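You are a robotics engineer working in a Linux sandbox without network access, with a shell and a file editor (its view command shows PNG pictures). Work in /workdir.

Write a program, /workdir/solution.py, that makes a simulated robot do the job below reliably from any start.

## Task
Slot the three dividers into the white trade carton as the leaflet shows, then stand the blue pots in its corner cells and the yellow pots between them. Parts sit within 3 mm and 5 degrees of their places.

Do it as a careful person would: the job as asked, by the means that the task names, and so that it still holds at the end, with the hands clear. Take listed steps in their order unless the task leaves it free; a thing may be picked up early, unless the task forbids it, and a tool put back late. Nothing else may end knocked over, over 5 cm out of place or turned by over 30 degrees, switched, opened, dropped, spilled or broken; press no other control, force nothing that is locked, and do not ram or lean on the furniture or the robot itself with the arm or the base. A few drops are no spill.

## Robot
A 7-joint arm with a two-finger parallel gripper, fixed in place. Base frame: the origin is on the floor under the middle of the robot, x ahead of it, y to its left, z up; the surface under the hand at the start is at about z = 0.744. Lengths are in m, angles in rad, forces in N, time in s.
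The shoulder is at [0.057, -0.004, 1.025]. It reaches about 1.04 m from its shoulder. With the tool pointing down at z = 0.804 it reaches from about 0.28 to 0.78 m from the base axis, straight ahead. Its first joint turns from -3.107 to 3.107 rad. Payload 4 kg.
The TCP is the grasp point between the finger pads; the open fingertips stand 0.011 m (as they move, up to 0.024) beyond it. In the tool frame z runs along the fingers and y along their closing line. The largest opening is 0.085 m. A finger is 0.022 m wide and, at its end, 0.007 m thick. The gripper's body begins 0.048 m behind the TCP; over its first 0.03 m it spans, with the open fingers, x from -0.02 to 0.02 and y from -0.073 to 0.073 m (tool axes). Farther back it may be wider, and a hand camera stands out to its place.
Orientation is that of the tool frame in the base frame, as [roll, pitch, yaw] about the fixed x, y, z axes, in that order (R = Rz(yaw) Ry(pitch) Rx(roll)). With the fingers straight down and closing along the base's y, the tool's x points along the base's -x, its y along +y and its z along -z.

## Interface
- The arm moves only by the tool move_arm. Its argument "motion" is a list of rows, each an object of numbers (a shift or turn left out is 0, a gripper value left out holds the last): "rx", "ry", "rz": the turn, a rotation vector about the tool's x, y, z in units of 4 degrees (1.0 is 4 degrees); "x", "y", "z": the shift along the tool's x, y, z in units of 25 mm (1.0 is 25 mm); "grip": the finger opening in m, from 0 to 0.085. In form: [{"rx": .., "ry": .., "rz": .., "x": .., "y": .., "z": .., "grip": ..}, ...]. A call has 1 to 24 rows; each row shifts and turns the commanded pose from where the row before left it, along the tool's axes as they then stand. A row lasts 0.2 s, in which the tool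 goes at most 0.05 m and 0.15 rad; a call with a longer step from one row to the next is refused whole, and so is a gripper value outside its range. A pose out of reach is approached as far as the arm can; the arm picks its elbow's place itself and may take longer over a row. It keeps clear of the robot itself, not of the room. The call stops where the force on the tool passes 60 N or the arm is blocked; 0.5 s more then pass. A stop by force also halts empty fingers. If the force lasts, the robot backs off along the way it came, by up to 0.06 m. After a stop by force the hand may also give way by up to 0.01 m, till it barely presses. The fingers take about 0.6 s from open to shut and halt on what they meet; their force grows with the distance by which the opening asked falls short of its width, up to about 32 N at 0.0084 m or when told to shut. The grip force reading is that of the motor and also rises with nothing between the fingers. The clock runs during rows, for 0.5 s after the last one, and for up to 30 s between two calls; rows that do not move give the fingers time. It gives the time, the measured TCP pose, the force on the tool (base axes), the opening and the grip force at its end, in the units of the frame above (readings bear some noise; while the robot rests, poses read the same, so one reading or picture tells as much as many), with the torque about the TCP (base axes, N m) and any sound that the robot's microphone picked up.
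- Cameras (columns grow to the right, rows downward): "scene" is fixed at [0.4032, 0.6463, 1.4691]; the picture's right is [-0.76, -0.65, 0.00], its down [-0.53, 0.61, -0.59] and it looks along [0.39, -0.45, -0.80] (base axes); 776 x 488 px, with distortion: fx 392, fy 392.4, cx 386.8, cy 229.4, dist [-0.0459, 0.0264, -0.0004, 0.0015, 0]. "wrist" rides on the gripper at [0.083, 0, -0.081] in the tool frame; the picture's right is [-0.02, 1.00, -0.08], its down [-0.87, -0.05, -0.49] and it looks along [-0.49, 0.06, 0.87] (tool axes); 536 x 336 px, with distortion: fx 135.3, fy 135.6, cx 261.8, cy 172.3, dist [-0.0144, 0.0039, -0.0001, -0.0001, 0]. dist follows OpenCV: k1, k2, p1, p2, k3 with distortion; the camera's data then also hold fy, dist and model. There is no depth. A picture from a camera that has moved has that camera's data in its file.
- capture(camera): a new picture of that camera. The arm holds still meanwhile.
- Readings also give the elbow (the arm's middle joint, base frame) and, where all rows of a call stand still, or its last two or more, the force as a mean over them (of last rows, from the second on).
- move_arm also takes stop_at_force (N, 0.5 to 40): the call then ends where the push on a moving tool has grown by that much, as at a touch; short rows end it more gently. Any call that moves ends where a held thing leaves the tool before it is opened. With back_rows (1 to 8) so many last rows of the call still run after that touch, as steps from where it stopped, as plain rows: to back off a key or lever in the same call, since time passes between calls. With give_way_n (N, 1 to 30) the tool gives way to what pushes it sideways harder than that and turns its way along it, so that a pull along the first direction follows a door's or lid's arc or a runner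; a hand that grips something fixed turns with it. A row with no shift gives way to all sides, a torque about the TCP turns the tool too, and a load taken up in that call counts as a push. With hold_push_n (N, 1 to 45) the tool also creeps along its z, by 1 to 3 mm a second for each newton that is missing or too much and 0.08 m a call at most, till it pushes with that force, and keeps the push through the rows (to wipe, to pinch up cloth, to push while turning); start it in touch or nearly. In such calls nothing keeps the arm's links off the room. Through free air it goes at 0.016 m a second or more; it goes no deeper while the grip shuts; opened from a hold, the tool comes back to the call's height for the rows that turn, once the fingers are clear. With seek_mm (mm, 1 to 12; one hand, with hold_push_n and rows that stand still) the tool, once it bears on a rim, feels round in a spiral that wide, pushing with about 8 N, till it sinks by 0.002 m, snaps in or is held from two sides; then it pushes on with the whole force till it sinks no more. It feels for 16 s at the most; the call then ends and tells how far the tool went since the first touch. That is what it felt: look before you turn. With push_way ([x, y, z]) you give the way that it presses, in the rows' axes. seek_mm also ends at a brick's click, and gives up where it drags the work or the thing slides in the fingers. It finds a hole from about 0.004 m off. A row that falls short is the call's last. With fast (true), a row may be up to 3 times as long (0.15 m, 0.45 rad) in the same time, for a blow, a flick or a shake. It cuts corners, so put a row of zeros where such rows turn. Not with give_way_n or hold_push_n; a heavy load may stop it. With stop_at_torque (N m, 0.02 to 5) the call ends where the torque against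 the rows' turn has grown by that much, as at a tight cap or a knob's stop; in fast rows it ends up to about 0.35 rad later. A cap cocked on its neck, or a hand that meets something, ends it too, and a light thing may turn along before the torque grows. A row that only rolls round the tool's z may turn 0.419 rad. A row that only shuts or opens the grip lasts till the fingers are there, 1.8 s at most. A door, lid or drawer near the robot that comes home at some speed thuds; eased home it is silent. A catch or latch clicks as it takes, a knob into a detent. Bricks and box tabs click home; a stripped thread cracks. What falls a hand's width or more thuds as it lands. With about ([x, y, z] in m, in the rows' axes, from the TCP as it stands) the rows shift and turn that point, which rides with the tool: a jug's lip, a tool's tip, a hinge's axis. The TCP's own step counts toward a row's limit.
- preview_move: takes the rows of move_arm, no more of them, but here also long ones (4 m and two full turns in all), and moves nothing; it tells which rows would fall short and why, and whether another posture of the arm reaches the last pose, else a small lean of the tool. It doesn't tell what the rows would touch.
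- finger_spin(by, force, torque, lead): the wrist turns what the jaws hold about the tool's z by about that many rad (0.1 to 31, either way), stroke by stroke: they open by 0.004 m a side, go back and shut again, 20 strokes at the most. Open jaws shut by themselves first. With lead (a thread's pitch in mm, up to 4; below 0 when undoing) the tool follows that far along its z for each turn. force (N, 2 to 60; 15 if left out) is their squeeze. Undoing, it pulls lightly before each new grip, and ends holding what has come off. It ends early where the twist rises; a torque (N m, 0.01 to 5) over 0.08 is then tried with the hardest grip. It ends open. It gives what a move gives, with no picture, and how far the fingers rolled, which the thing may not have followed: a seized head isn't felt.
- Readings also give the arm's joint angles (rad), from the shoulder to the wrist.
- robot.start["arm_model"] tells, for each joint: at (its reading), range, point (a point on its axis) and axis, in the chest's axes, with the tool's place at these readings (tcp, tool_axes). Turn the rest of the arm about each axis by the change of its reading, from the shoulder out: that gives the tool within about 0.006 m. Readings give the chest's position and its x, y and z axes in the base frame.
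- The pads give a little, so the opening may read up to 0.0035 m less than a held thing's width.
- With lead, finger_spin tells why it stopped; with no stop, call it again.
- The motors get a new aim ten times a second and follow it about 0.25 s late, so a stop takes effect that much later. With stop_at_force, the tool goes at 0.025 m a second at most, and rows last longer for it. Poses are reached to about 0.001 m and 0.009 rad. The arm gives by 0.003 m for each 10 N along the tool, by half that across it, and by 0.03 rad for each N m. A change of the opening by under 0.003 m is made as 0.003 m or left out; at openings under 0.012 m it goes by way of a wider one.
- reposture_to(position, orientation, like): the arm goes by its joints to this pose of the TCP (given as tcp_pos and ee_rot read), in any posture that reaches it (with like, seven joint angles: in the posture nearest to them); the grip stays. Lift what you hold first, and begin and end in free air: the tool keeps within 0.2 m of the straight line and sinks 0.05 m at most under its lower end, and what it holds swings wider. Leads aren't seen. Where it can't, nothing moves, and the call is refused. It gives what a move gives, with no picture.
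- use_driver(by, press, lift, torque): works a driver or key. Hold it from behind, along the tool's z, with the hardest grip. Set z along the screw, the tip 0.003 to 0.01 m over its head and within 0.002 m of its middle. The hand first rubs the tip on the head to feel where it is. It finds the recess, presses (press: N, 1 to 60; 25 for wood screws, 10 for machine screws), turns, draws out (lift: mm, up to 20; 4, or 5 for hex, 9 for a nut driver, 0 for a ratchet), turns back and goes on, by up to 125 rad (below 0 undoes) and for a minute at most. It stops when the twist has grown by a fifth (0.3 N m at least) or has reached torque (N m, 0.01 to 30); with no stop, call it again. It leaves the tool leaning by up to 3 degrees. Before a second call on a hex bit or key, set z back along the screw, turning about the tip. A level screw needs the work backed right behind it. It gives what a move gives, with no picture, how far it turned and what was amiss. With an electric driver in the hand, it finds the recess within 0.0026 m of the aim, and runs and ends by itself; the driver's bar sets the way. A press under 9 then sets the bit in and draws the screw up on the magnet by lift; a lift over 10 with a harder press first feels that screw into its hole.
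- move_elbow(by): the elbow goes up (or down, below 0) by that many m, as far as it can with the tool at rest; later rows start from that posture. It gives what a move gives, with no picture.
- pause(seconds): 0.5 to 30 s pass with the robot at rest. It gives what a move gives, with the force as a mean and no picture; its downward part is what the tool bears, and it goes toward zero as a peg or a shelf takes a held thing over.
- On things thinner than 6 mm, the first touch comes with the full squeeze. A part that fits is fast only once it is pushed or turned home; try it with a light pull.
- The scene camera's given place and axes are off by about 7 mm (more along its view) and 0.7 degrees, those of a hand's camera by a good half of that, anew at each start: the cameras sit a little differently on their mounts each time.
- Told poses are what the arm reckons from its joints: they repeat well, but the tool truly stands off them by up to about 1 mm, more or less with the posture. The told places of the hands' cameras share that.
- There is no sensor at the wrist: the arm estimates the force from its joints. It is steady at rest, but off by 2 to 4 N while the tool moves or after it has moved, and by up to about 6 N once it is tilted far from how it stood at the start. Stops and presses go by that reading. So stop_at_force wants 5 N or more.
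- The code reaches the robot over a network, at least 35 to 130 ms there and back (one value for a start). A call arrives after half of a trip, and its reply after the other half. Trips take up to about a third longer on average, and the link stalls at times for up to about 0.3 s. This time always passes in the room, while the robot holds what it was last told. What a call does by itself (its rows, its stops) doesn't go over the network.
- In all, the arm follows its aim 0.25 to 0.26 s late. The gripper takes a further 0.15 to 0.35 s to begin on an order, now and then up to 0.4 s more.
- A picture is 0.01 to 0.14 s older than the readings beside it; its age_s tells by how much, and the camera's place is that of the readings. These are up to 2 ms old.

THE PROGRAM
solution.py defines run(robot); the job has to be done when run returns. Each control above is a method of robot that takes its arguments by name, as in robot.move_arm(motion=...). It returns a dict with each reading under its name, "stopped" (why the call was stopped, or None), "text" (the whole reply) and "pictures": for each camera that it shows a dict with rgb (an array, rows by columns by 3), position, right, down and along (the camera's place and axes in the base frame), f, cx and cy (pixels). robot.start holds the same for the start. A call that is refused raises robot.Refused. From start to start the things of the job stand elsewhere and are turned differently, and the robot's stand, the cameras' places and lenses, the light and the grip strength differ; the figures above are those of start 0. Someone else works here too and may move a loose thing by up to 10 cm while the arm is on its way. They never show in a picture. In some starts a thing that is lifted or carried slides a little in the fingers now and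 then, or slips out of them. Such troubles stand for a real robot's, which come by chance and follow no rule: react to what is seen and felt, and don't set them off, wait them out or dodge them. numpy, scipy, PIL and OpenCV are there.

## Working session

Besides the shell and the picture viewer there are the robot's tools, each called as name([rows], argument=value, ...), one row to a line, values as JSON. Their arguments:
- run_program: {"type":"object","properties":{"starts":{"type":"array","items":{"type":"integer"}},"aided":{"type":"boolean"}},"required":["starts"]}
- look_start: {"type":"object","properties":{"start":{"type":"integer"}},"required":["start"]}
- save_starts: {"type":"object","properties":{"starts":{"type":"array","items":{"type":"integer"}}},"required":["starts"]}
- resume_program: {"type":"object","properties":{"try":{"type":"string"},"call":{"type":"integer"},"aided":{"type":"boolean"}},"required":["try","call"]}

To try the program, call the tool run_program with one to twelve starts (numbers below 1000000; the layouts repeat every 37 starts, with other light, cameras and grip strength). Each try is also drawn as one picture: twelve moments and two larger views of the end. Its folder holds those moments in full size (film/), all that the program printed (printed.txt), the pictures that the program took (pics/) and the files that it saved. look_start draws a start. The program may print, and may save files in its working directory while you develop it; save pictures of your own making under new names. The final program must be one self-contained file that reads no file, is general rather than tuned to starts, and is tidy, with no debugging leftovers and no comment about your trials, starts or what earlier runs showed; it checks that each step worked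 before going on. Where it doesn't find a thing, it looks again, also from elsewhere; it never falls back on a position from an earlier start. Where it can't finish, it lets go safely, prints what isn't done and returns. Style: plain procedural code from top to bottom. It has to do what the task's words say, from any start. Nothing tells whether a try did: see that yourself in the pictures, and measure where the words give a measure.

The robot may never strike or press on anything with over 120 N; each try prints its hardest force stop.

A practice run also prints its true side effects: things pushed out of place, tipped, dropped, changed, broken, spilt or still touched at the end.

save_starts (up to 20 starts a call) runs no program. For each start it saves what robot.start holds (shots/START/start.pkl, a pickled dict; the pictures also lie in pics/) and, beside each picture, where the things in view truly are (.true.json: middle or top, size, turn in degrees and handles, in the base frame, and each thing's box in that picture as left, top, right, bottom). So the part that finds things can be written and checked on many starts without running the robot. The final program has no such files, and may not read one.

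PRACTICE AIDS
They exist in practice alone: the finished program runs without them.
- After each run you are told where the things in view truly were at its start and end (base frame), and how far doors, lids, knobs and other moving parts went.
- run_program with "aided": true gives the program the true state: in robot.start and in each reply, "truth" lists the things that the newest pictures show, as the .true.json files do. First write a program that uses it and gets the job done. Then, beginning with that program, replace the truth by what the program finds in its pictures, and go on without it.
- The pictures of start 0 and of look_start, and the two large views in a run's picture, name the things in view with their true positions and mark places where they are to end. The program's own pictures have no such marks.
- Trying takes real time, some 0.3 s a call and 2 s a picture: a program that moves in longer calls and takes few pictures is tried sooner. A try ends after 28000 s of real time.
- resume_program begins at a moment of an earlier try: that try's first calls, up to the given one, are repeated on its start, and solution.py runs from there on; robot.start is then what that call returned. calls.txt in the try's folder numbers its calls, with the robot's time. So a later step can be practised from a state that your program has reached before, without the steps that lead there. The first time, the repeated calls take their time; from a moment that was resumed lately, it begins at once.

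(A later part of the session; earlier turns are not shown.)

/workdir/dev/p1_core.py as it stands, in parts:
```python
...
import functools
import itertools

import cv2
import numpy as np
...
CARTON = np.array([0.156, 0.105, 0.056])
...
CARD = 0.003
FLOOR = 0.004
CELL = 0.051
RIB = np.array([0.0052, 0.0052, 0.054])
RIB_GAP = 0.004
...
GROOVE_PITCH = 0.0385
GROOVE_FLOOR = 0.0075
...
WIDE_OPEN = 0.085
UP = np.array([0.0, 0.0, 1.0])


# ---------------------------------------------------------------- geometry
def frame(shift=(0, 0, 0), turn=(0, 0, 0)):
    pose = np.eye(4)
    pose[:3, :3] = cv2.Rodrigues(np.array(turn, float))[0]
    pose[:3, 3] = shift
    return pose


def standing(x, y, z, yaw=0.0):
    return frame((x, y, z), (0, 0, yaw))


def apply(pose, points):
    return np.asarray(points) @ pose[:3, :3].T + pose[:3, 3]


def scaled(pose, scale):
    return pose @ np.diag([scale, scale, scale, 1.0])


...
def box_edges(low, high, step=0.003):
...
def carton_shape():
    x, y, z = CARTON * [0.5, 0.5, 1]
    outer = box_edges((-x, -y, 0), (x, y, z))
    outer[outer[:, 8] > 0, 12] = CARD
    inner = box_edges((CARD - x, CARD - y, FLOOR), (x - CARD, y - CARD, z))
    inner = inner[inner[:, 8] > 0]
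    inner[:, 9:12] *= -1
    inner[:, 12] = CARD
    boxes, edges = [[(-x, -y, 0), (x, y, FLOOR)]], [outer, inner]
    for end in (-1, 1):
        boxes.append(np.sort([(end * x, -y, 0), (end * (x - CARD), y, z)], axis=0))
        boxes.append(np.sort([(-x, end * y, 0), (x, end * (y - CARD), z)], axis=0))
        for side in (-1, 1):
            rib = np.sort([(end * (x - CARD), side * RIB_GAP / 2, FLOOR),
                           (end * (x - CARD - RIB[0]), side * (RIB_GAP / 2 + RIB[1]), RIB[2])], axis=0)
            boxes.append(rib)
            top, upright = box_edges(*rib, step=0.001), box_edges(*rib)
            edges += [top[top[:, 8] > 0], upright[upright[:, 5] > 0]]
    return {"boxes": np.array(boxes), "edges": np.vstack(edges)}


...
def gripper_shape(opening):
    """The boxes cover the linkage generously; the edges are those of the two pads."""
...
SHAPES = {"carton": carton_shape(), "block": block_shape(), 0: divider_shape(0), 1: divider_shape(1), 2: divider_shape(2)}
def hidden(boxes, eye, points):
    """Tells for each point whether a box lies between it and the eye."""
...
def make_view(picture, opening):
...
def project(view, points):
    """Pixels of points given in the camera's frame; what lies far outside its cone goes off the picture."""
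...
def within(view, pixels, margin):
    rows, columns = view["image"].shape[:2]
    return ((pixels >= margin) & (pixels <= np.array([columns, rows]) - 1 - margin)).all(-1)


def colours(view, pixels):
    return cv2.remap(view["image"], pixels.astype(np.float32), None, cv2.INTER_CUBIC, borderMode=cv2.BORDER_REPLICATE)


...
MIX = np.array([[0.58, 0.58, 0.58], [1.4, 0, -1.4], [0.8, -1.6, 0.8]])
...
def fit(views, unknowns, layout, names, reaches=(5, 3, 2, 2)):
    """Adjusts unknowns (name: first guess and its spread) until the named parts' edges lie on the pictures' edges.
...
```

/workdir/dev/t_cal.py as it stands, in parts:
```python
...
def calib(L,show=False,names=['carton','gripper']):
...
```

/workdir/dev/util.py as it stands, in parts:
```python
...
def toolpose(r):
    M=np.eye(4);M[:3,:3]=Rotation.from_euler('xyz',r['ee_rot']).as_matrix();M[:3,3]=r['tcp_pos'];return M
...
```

```bash
cd /workdir; python - <<'E'
s=open('dev/p1_core.py').read()
s=s.replace("RIB = np.array([0.0052, 0.0052, 0.054])","RIB = np.array([0.0055, 0.0053, 0.054])")
s=s.replace("inner = box_edges((CARD - x, CARD - y, FLOOR), (x - CARD, y - CARD, z))","inner = box_edges((RIM - x, RIM - y, FLOOR), (x - RIM, y - RIM, z))").replace("FLOOR = 0.004\nCELL","RIM = 0.0028\nFLOOR = 0.004\nCELL")
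open('dev/p1_core.py','w').write(s)
E
cat > dev/t6.py <<'E'
from t_cal import *
for f in sorted(glob.glob('runs/007_*/log.pkl')):
    if 'start10' in f: continue
    L=pickle.load(open(f,'rb'))
    V,v0,m0,m=calib(L); eye=np.linalg.inv(m); s=v0['s'][0]
    C0=standing(*v0['xy'],v0['z'][0],v0['yaw'][0])
    print(f[9:16],'f',V[0]['focal'][0])
    for e in [e for e in L if e['tag']=='step']:
        view=make_view(e['pic'],e['r']['grip_width']);tool=view['camera']@np.linalg.inv(m0)
        U={'c':(np.zeros(6),np.array([.003,.003,.0007,.002,.002,.03])),'d':(np.zeros(6),np.array([.001,.0005,.003,.003,.005,.005]))}
        def layout(v,k):
            return {'gripper':eye,'carton':eye@np.linalg.inv(tool)@scaled(C0@frame((0,0,.056))@frame(v['c'][:3],v['c'][3:])@frame((0,0,-.056)),s),0:eye@frame(v['d'][:3],v['d'][3:])@scaled(frame((0,0,0.05*s),(np.pi,0,0)),s)}
        v,q=fit([view],U,layout,['carton',0],(5,3,2,2))
        P=layout(v,0);rel=np.linalg.inv(P['carton'])@P[0]
        ends=apply(rel,[[.074,0,0],[-.074,0,0]])*1000*s
        cmd=np.eye(4);cmd[:3,3],cmd[:3,:3]=e['cmd'];pts=[[.074*s,0,.05*s],[-.074*s,0,.05*s]]
        ce=apply(np.linalg.inv(C0)@cmd,pts)*1000; te=apply(np.linalg.inv(C0)@tool,pts)*1000
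        g=lambda a:np.array([a[:,0].mean(),a[0,1],a[1,1]])
        print('  vis',g(ends),'vis-cmd',g(ends)-g(ce),'vis-told',g(ends)-g(te),'d',v['d']*np.r_[[1000]*3,[57.3]*3],'%.2f %.2f'%(q['carton'],q[0]))
E
python dev/t6.py
```

```text
start1/ f 180.8
  vis [-0.63  0.27  1.84] vis-cmd [ 0.17 -0.14  0.47] vis-told [ 0.88 -0.08 -0.55] d [ 0.5   0.08  0.99 -0.08 -0.01 -0.13] 0.97 0.90
  vis [-0.6   0.29  1.9 ] vis-cmd [ 0.67 -0.27  0.39] vis-told [ 0.92 -0.08 -0.5 ] d [ 0.47  0.06  0.93 -0.07 -0.01 -0.11] 0.95 0.90
  vis [-0.82 -0.44  1.16] vis-cmd [ 0.6  -0.52  0.12] vis-told [ 1.67 -0.27 -0.67] d [ 1.1   0.05  0.79 -0.08 -0.01 -0.1 ] 0.97 0.90
  vis [-0.78 -0.4   1.2 ] vis-cmd [0.77 0.01 0.65] vis-told [ 1.58 -0.26 -0.66] d [ 1.06  0.04  0.87 -0.08 -0.01 -0.09] 0.98 0.90
  vis [-0.85 -0.34  1.29] vis-cmd [ 0.08 -0.28  0.4 ] vis-told [ 1.53 -0.22 -0.6 ] d [ 1.01  0.04  0.86 -0.08 -0.01 -0.08] 0.97 0.90
  vis [-0.18  0.03  0.27] vis-cmd [ 0.75  0.09 -0.62] vis-told [ 0.73 -0.24 -0.66] d [ 0.17  0.05  1.21 -0.09 -0.01 -0.09] 0.96 0.88
start17 f 144.2
  vis [-0.24  1.03  0.06] vis-cmd [-0.78  1.4   0.92] vis-told [-0.19  0.56  0.25] d [ 0.11  0.13 -0.94  0.   -0.08  0.12] 0.97 0.85
  vis [ 0.4  -0.2  -1.09] vis-cmd [-0.44  0.57  0.16] vis-told [-0.73  0.4   0.17] d [ 0.32  0.13 -0.81  0.   -0.07  0.13] 0.97 0.85
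  vis [ 0.42 -0.07 -0.93] vis-cmd [-0.82  0.4   0.02] vis-told [-0.78  0.41  0.2 ] d [ 0.34  0.14 -0.96  0.   -0.08  0.13] 0.97 0.88
  vis [0.41 0.99 0.01] vis-cmd [-1.23  1.16  0.67] vis-told [-0.69  0.39  0.05] d [ 0.45  0.14 -0.59  0.   -0.07  0.13] 0.96 0.83
  vis [0.4  0.95 0.05] vis-cmd [-0.55  1.02  0.6 ] vis-told [-0.67  0.47  0.22] d [ 0.44  0.13 -0.91  0.   -0.08  0.12] 0.97 0.85
  vis [0.31 1.17 0.19] vis-cmd [-0.63  1.24  0.75] vis-told [-0.66  0.57  0.26] d [ 0.41  0.12 -1.26  0.   -0.08  0.14] 0.97 0.85
start21 f 121.1
  vis [1.11 0.97 0.34] vis-cmd [1.41 0.12 0.68] vis-told [0.81 0.29 0.26] d [0.67 0.06 3.14 0.21 0.03 0.09] 0.94 0.89
  vis [ 0.35  0.53 -0.22] vis-cmd [ 1.14 -0.22  0.21] vis-told [1.1  0.36 0.22] d [0.77 0.07 3.09 0.21 0.03 0.09] 0.93 0.87
  vis [ 0.26  0.54 -0.14] vis-cmd [0.95 0.28 0.79] vis-told [1.06 0.28 0.21] d [0.73 0.06 3.04 0.2  0.03 0.09] 0.92 0.87
  vis [ 0.92 -0.49 -1.1 ] vis-cmd [ 1.51 -0.26  0.32] vis-told [1.08 0.45 0.53] d [0.83 0.06 3.23 0.22 0.04 0.09] 0.95 0.89
  vis [ 0.3   0.55 -0.13] vis-cmd [0.5  0.19 0.7 ] vis-told [0.85 0.11 0.06] d [0.75 0.07 3.03 0.2  0.03 0.08] 0.92 0.87
  vis [ 0.11  0.47 -0.11] vis-cmd [0.31 0.11 0.72] vis-told [0.71 0.26 0.32] d [0.64 0.07 3.06 0.2  0.03 0.09] 0.91 0.87
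start29 f 119.3
  vis [-3.01  0.22 -0.19] vis-cmd [-1.81  0.41 -0.84] vis-told [-0.48 -0.21 -0.59] d [-0.5   0.2  -2.56 -0.   -0.07 -0.04] 0.92 0.83
  vis [-1.67  0.31  0.  ] vis-cmd [ 0.02  0.4  -0.75] vis-told [ 0.23 -0.2  -0.47] d [-0.39  0.05 -0.34 -0.   -0.06 -0.  ] 0.92 0.74
  vis [-2.5   0.36 -0.03] vis-cmd [-0.7   0.94 -0.29] vis-told [-0.37 -0.05 -0.47] d [-0.44  0.18 -2.53 -0.   -0.07 -0.03] 0.90 0.81
  vis [-3.11 -0.66 -1.15] vis-cmd [-1.22  0.41 -0.92] vis-told [-0.72  0.09 -0.37] d [-0.65  0.2  -2.61 -0.   -0.09 -0.06] 0.92 0.81
  vis [-2.03 -0.12 -0.37] vis-cmd [-0.72  0.56 -0.53] vis-told [-0.6  -0.13 -0.44] d [-0.46  0.02 -0.39 -0.   -0.06 -0.  ] 0.92 0.74
  vis [-1.97 -0.43 -0.75] vis-cmd [-0.66  0.25 -0.91] vis-told [-0.4   0.07 -0.21] d [-0.39  0.09 -1.4  -0.   -0.06 -0.01] 0.91 0.76
start3/ f 142.2
  vis [ 0.2  -1.1  -0.57] vis-cmd [ 0.01 -0.94  0.17] vis-told [-1.   -0.18  0.08] d [ 0.73 -0.2   2.54 -0.16 -0.01 -0.14] 0.97 0.87
  vis [ 0.2  -1.14 -0.51] vis-cmd [-0.47 -0.82  0.37] vis-told [-0.99 -0.11  0.23] d [ 0.71 -0.17  2.33 -0.14 -0.02 -0.17] 0.95 0.85
  vis [ 0.18 -1.09 -0.62] vis-cmd [-0.63 -1.26 -0.21] vis-told [-0.99 -0.07  0.13] d [ 0.71 -0.2   2.46 -0.15 -0.01 -0.13] 0.97 0.87
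  vis [ 0.37 -0.27  0.3 ] vis-cmd [-0.59 -0.91  0.23] vis-told [-1.41 -0.24  0.02] d [ 1.04 -0.18  2.27 -0.14 -0.01 -0.14] 0.97 0.87
  vis [ 0.36 -0.3   0.25] vis-cmd [ 0.02 -0.61  0.51] vis-told [-1.42 -0.27 -0.02] d [ 1.05 -0.19  2.22 -0.14 -0.01 -0.14] 0.97 0.87
  vis [ 0.43 -0.4   0.31] vis-cmd [ 0.1  -0.71  0.57] vis-told [-1.5  -0.23  0.22] d [ 1.1  -0.19  2.44 -0.16 -0.01 -0.17] 0.96 0.87
start33 f 156.3
  vis [-0.27  0.73  0.61] vis-cmd [0.23 1.58 1.61] vis-told [ 0.03  0.16 -0.35] d [ 0.2  -0.06  2.96  0.23 -0.02  0.17] 0.94 0.85
  vis [-0.98  1.12  0.9 ] vis-cmd [-0.37  1.49  1.41] vis-told [ 0.33  0.33 -0.32] d [-0.21 -0.07  2.81  0.22 -0.02  0.2 ] 0.97 0.87
  vis [-0.89  1.1   0.87] vis-cmd [0.21 1.58 1.49] vis-told [ 0.31  0.4  -0.23] d [-0.16 -0.08  2.8   0.22 -0.02  0.2 ] 0.97 0.83
  vis [-2.93  1.68  1.42] vis-cmd [-1.35  2.27  2.16] vis-told [-0.64  0.37 -0.28] d [ 0.94 -0.08  2.84  0.23 -0.02  0.21] 0.97 0.83
  vis [-0.81  0.84  0.74] vis-cmd [0.18 1.8  1.85] vis-told [ 0.21  0.2  -0.22] d [-0.13 -0.05  2.76  0.21 -0.02  0.16] 0.96 0.85
  vis [-0.86  0.46  0.38] vis-cmd [0.13 1.42 1.49] vis-told [ 0.44  0.27 -0.16] d [-0.17 -0.06  2.97  0.23 -0.02  0.17] 0.98 0.85
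start36 f 167.8
  vis [-1.29  1.46  0.21] vis-cmd [-1.07 -0.54 -0.85] vis-told [-1.03 -0.12 -0.21] d [ 0.56 -0.12  0.43  0.   -0.01  0.12] 0.97 0.77
  vis [0.4  2.27 0.92] vis-cmd [ 0.54 -0.22 -0.64] vis-told [-0.33 -0.13 -0.26] d [-0.08 -0.12  0.91  0.   -0.07  0.11] 0.95 0.74
  vis [-2.04  2.55  1.12] vis-cmd [-1.4  -0.01 -0.51] vis-told [-1.12  0.07 -0.16] d [ 0.76 -0.13  0.35  0.   -0.01  0.14] 0.96 0.76
  vis [-1.82  2.48  0.98] vis-cmd [-0.68 -0.16 -0.72] vis-told [-0.97  0.01 -0.28] d [ 0.72 -0.12  0.36  0.   -0.02  0.14] 0.98 0.76
  vis [-1.16  1.57  0.2 ] vis-cmd [-0.44 -0.5  -0.94] vis-told [-1.09 -0.12 -0.33] d [ 0.73 -0.13  0.37 -0.   -0.01  0.14] 0.97 0.77
  vis [-0.78  1.62  0.41] vis-cmd [-0.06 -0.45 -0.73] vis-told [-0.75  0.06  0.02] d [ 0.4  -0.11 -0.78  0.   -0.06  0.1 ] 0.96 0.72
start6/ f 142.5
  vis [0.22 1.11 0.31] vis-cmd [-0.64  0.48  0.25] vis-told [-0.44  0.   -0.3 ] d [-0.16 -0.14  1.23  0.13 -0.    0.06] 0.96 0.84
  vis [1.3  1.59 0.87] vis-cmd [0.15 0.55 0.4 ] vis-told [-0.32  0.08 -0.15] d [-0.14 -0.17  1.61  0.15 -0.02  0.07] 0.97 0.82
  vis [0.48 2.39 1.58] vis-cmd [-0.26  1.07  0.82] vis-told [-0.28  0.24 -0.14] d [-0.14 -0.16  1.37  0.14 -0.    0.08] 0.95 0.86
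  vis [0.56 2.42 1.59] vis-cmd [0.23 0.81 0.54] vis-told [-0.32  0.21 -0.16] d [-0.06 -0.18  1.15  0.12 -0.    0.09] 0.95 0.84
  vis [-0.1   1.81  1.2 ] vis-cmd [-0.55  0.9   0.85] vis-told [-0.25 -0.1  -0.29] d [-0.26 -0.14  1.35  0.13 -0.03  0.04] 0.95 0.84
  vis [0.01 1.64 1.1 ] vis-cmd [-0.44  0.73  0.75] vis-told [-0.24 -0.33 -0.4 ] d [-0.23 -0.18  1.42  0.14 -0.03  0.05] 0.96 0.86
start7/ f 215.2
  vis [-1.63  0.8   0.56] vis-cmd [-2.09 -0.05  0.42] vis-told [-1.17  0.24  0.79] d [ 0.67  0.17 -1.15 -0.05  0.05 -0.19] 0.87 0.80
  vis [-1.43  1.17  0.52] vis-cmd [-2.37  0.38  0.44] vis-told [-1.87  0.28  0.44] d [ 1.37  0.11 -0.73 -0.04  0.06 -0.1 ] 0.84 0.77
  vis [-0.25  0.98  0.43] vis-cmd [-1.26 -0.3  -0.14] vis-told [-0.7   0.2   0.46] d [ 0.26  0.12 -1.4  -0.05  0.06 -0.14] 0.88 0.82
  vis [-1.41  2.19  1.85] vis-cmd [-2.48  0.41  0.78] vis-told [-1.34  0.34  0.79] d [ 1.09  0.17 -0.91 -0.04  0.05 -0.17] 0.85 0.74
  vis [-1.43  1.99  1.61] vis-cmd [-1.95  0.65  0.97] vis-told [-1.37  0.24  0.69] d [ 1.14  0.15 -1.3  -0.03  0.07 -0.16] 0.81 0.75
  vis [-1.44  1.64  1.2 ] vis-cmd [-1.95  0.29  0.57] vis-told [-1.83  0.39  0.76] d [ 1.31  0.16 -1.46 -0.02  0.09 -0.17] 0.81 0.78
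```

```bash
cd /workdir; cat > dev/p2_find.py <<'E'


# ---------------------------------------------------------------- finding things

def in_camera(job, view, poses, jitter=np.zeros(6)):
    """Poses in the camera's frame. What is held has its pose in the tool's frame, all else in the base frame."""
    from_tool = np.linalg.inv(job.mount)
    from_base = from_tool @ np.linalg.inv(view["tool"] @ frame(jitter[:3], jitter[3:]))
    parts = {name: (from_tool if name == job.held else from_base) @ scaled(pose, job.scale) for name, pose in poses.items()}
    return {"gripper": from_tool, **parts}


def refine(job, views, poses, spreads, reaches=(6, 4, 3, 2, 2)):
    """Fits the parts named in spreads (shifts and turns in their own axes); gives all poses and the shares of edges found."""
    def moved(values):
        return {name: pose @ frame(values[name][:3], values[name][3:]) if name in spreads else pose
                for name, pose in poses.items()}

    unknowns = {name: (np.zeros(6), np.array(spread)) for name, spread in spreads.items()}
    unknowns.update({("view", k): (np.zeros(6), ARM_JITTER) for k in range(len(views))})
    values, shares = fit(views, unknowns, lambda v, k: in_camera(job, views[k], moved(v), v["view", k]), list(spreads), reaches)
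    return moved(values), shares


def sample(job, view, points):
    """Colours at a grid of points in the base frame, and whether the view shows them past the gripper."""
    camera = view["tool"] @ job.mount
    pixels = project(view, apply(np.linalg.inv(camera), points))
    covered = hidden(gripper_shape(view["opening"])["boxes"], job.mount[:3, 3], apply(np.linalg.inv(view["tool"]), points.reshape(-1, 3)))
    return colours(view, pixels), within(view, pixels, 3) & ~covered.reshape(points.shape[:2])


def edge_maps(job, views, grid):
    """For each of 18 directions, how clearly the views show an edge across that direction near each point of the grid."""
    total, count = np.zeros((18, *grid.shape[:2]), np.float32), np.zeros(grid.shape[:2], np.float32)
    for view in views:
        image, shown = sample(job, view, grid)
        image = cv2.GaussianBlur((image @ MIX.T).astype(np.float32), (0, 0), 0.8)
        first, second = np.gradient(image, axis=(0, 1))
        plus, cross = np.sum(first ** 2 - second ** 2, 2), np.sum(2 * first * second, 2)
        power = np.sum(first ** 2 + second ** 2, 2) + 1e-3
        for k in range(18):
            agreement = np.maximum((plus * np.cos(k * np.pi / 9) + cross * np.sin(k * np.pi / 9)) / power, 0) ** 4
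            total[k] += cv2.dilate((agreement * power / (power + 40)).astype(np.float32), np.ones((3, 3))) * shown
        count += shown
    return total / np.maximum(count, 1)


def search(job, views, edges, yaws, around, radius, count):
    """The standing poses near a place at which the given level edges of a part match the views best."""
    step, border = 0.002, 56
    ticks = np.arange(-int(radius / step) - border, int(radius / step) + border + 1) * step
    x, y = np.meshgrid(around[0] + ticks, around[1] + ticks, indexing="ij")
    maps = {z: edge_maps(job, views, np.dstack([x, y, np.full_like(x, job.table + z * job.scale)])) for z in set(edges[:, 2])}
    size = len(ticks) - 2 * border
    scores = np.zeros((len(yaws), size, size), np.float32)
    for score, yaw in zip(scores, yaws):
        corners = np.rint(apply(standing(0, 0, 0, yaw), edges[:, :3]) * job.scale / step).astype(int) + border
        directions = np.rint((np.arctan2(edges[:, 3], -edges[:, 4]) + yaw) * 18 / np.pi).astype(int) % 18
        for (i, j, _), z, direction in zip(corners, edges[:, 2], directions):
            score += maps[z][direction, i:i + size, j:j + size]
    best, poses = scores.max(0), []
    search.scores = []  # DEV
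    for _ in range(count):
        i, j = np.unravel_index(best.argmax(), best.shape)
        search.scores.append(best[i, j] / len(edges))  # DEV
        poses.append(standing(around[0] + ticks[i + border], around[1] + ticks[j + border], job.table, yaws[scores[:, i, j].argmax()]))
        cv2.circle(best, (int(j), int(i)), 15, 0, -1)
    return poses


def top_edges(shape, every):
    return shape["edges"][shape["edges"][:, 8] > 0][::every]


def tint(job, views, pose, points):
    """The median colour at points of a part, scaled to a mean of 1."""
    samples = [sample(job, view, apply(scaled(pose, job.scale), points)[None]) for view in views]
    seen = np.vstack([colour[shown] for colour, shown in samples])
    return np.median(seen / np.maximum(seen.mean(1, keepdims=True), 1), 0) if len(seen) else np.ones(3)
E
python - <<'E'
s=open('/workdir/dev/p1_core.py').read()
s=s.replace("UP = np.array([0.0, 0.0, 1.0])\n","UP = np.array([0.0, 0.0, 1.0])\nARM_JITTER = np.array([0.0004, 0.0004, 0.0004, 0.001, 0.001, 0.001])\n").replace("import itertools\n","import itertools\nfrom types import SimpleNamespace\n")
open('/workdir/dev/p1_core.py','w').write(s)
E
cat > dev/t7.py <<'E'
from util import *
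import json
exec(open('dev/p1_core.py').read()+open('dev/p2_find.py').read())
def mk(pic,r):
    v=make_view(pic,r['grip_width']);v['tool']=toolpose(r)
    return v,SimpleNamespace(mount=np.linalg.inv(v['tool'])@v['camera'],held=None,scale=1.0,table=0.742)
cases=[]
for f in sorted(glob.glob('runs/007_*/log.pkl')):
    L=pickle.load(open(f,'rb'));e=L[1];cases.append((f[9:16],e['pic'],e['r'],e['truth']+L[0]['truth']))
for n in range(0,37,2):
    s=pickle.load(open('shots/%d/start.pkl'%n,'rb'));T=[]
    for g in glob.glob('shots/%d/pics/*.true.json'%n):
        t=json.load(open(g));T+=t if isinstance(t,list) else t['things']
    cases.append((n,s['pictures']['wrist'],s,T))
rim=box_edges(CARTON*[-.49,-.49,0],CARTON*[.49,.49,1],0.008);rim=rim[rim[:,8]>0]
blk=[top_edges(SHAPES['block'],3)]
for j in range(3):
    d=top_edges(SHAPES[1],4).copy();d[:,:3]+=[0,GROOVE_PITCH*(1-j),GROOVE_FLOOR];blk.append(d)
blk=np.vstack(blk)
for n,pic,r,T in cases:
    v,job=mk(pic,r);o=''
    for nm,key,ed in(('carton','carton',rim),('divider block','block',blk)):
        c=[t for t in T if nm in t['name']]
        if not c: continue
        c=c[0];t=time.time()
        P=search(job,[v],ed,np.radians(np.arange(0,180,4)),(0.6,0.2),0.4,5);t=time.time()-t
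        o+=' | %.1fs'%t
        for p,sc in list(zip(P,search.scores))[:4]:
            Q,q=refine(job,[v],{key:p},{key:[.005,.005,.008,1e-4,1e-4,.05]},(4,3,2))
            ok=np.linalg.norm(Q[key][:2,3]-c['centre'][:2])<0.025
            o+=' %s%.2f/%.2f'%('*' if ok else ' ',sc,q[key])
    print(n,o)
E
python dev/t7.py
```

```text
start1/  | 0.6s *0.85/0.87  0.77/0.52  0.76/0.46  0.72/0.49 | 0.8s *0.75/0.66  0.72/0.38  0.64/0.34  0.59/0.84
start10  | 0.4s *0.81/0.74  0.77/0.53  0.68/0.38  0.68/0.43 | 0.9s  0.81/0.65  0.74/0.56  0.68/0.66  0.67/0.48
start17  | 0.4s *0.85/0.65  0.74/0.37  0.66/0.53  0.64/0.45 | 0.8s  0.79/0.57 *0.65/0.74  0.63/0.58  0.62/0.40
start21  | 0.4s *0.89/0.64  0.80/0.46  0.73/0.55  0.72/0.48 | 0.9s *0.76/0.78  0.63/0.89 *0.60/0.38  0.57/0.27
start29  | 0.4s *0.93/0.77  0.77/0.47  0.71/0.60  0.67/0.41 | 0.8s *0.74/0.68  0.69/0.51  0.68/0.60  0.68/0.44
start3/  | 0.4s *0.92/0.64  0.75/0.40  0.73/0.48  0.68/0.45 | 0.8s  0.75/0.47  0.71/0.70  0.63/0.33  0.61/0.44
start33  | 0.4s  0.76/0.40 *0.72/0.81  0.71/0.41  0.70/0.28 | 1.0s *0.83/0.76  0.74/0.61 *0.64/0.56  0.63/0.63
start36  | 0.4s *0.94/0.78  0.77/0.41  0.73/0.43  0.61/0.36
start6/  | 0.4s  0.77/0.52 *0.77/0.58  0.73/0.41  0.72/0.55 | 1.0s  0.69/0.55 *0.68/0.58  0.61/0.44  0.59/0.58
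start7/  | 0.4s *0.81/0.91  0.74/0.44  0.71/0.57  0.71/0.49 | 0.8s  0.78/0.63  0.75/0.66 *0.74/0.75  0.64/0.60
0  | 0.5s *0.93/0.77  0.74/0.38  0.73/0.40  0.70/0.51 | 0.9s *0.80/0.79  0.69/0.50  0.68/0.63  0.66/0.39
2  | 0.4s *0.87/0.76  0.76/0.39  0.72/0.47  0.71/0.45 | 1.0s *0.78/0.78  0.62/0.43  0.61/0.64  0.57/0.71
4  | 0.4s  0.68/0.49  0.67/0.41 *0.66/0.78  0.64/0.36
6  | 0.4s  0.70/0.46  0.68/0.49  0.66/0.62  0.60/0.51 | 0.9s  0.71/0.56  0.59/0.44  0.58/0.45  0.57/0.39
8  | 0.4s *0.88/0.82  0.76/0.51  0.66/0.34  0.62/0.46 | 0.8s *0.68/0.67  0.59/0.34  0.57/0.35  0.54/0.43
10  | 0.5s  0.64/0.38  0.63/0.51  0.62/0.45  0.62/0.43 | 0.8s  0.67/0.43  0.62/0.36  0.61/0.41  0.59/0.38
12  | 0.4s *0.90/0.67  0.75/0.44  0.64/0.34  0.63/0.43
14  | 0.4s *0.83/0.51  0.72/0.59  0.67/0.37  0.66/0.49
16  | 0.5s *0.96/0.75  0.74/0.44  0.70/0.51  0.65/0.41 | 0.8s *0.86/0.94  0.70/0.50  0.69/0.63  0.68/0.46
18  | 0.4s *0.96/0.86  0.81/0.55 *0.76/0.53  0.68/0.45 | 0.9s *0.78/0.68  0.73/0.47  0.67/0.74  0.60/0.36
20  | 0.4s *0.94/0.78  0.65/0.31  0.62/0.37  0.58/0.34
22  | 0.4s *0.89/0.78  0.77/0.52  0.68/0.48  0.65/0.48 | 0.9s *0.68/0.73  0.64/0.62  0.62/0.73  0.58/0.49
24  | 0.4s *0.74/0.61  0.56/0.39  0.55/0.41  0.53/0.44
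26  | 0.4s *0.85/0.78  0.63/0.41  0.62/0.41  0.61/0.33
28  | 0.4s *0.97/0.82  0.86/0.45  0.70/0.44  0.69/0.32 | 0.9s *0.89/0.77  0.81/0.36  0.75/0.46  0.71/0.77
30  | 0.4s  0.81/0.44  0.79/0.48  0.73/0.50 *0.68/0.66
32  | 0.4s *0.71/0.50  0.66/0.43  0.62/0.52  0.61/0.53 | 0.8s  0.59/0.43  0.57/0.66  0.54/0.64  0.53/0.60
34  | 0.5s  0.59/0.27  0.59/0.43  0.57/0.38  0.56/0.43 | 0.9s  0.61/0.49  0.58/0.39  0.55/0.59  0.54/0.49
36  | 0.4s *0.88/0.71  0.72/0.42  0.62/0.32  0.56/0.34
```

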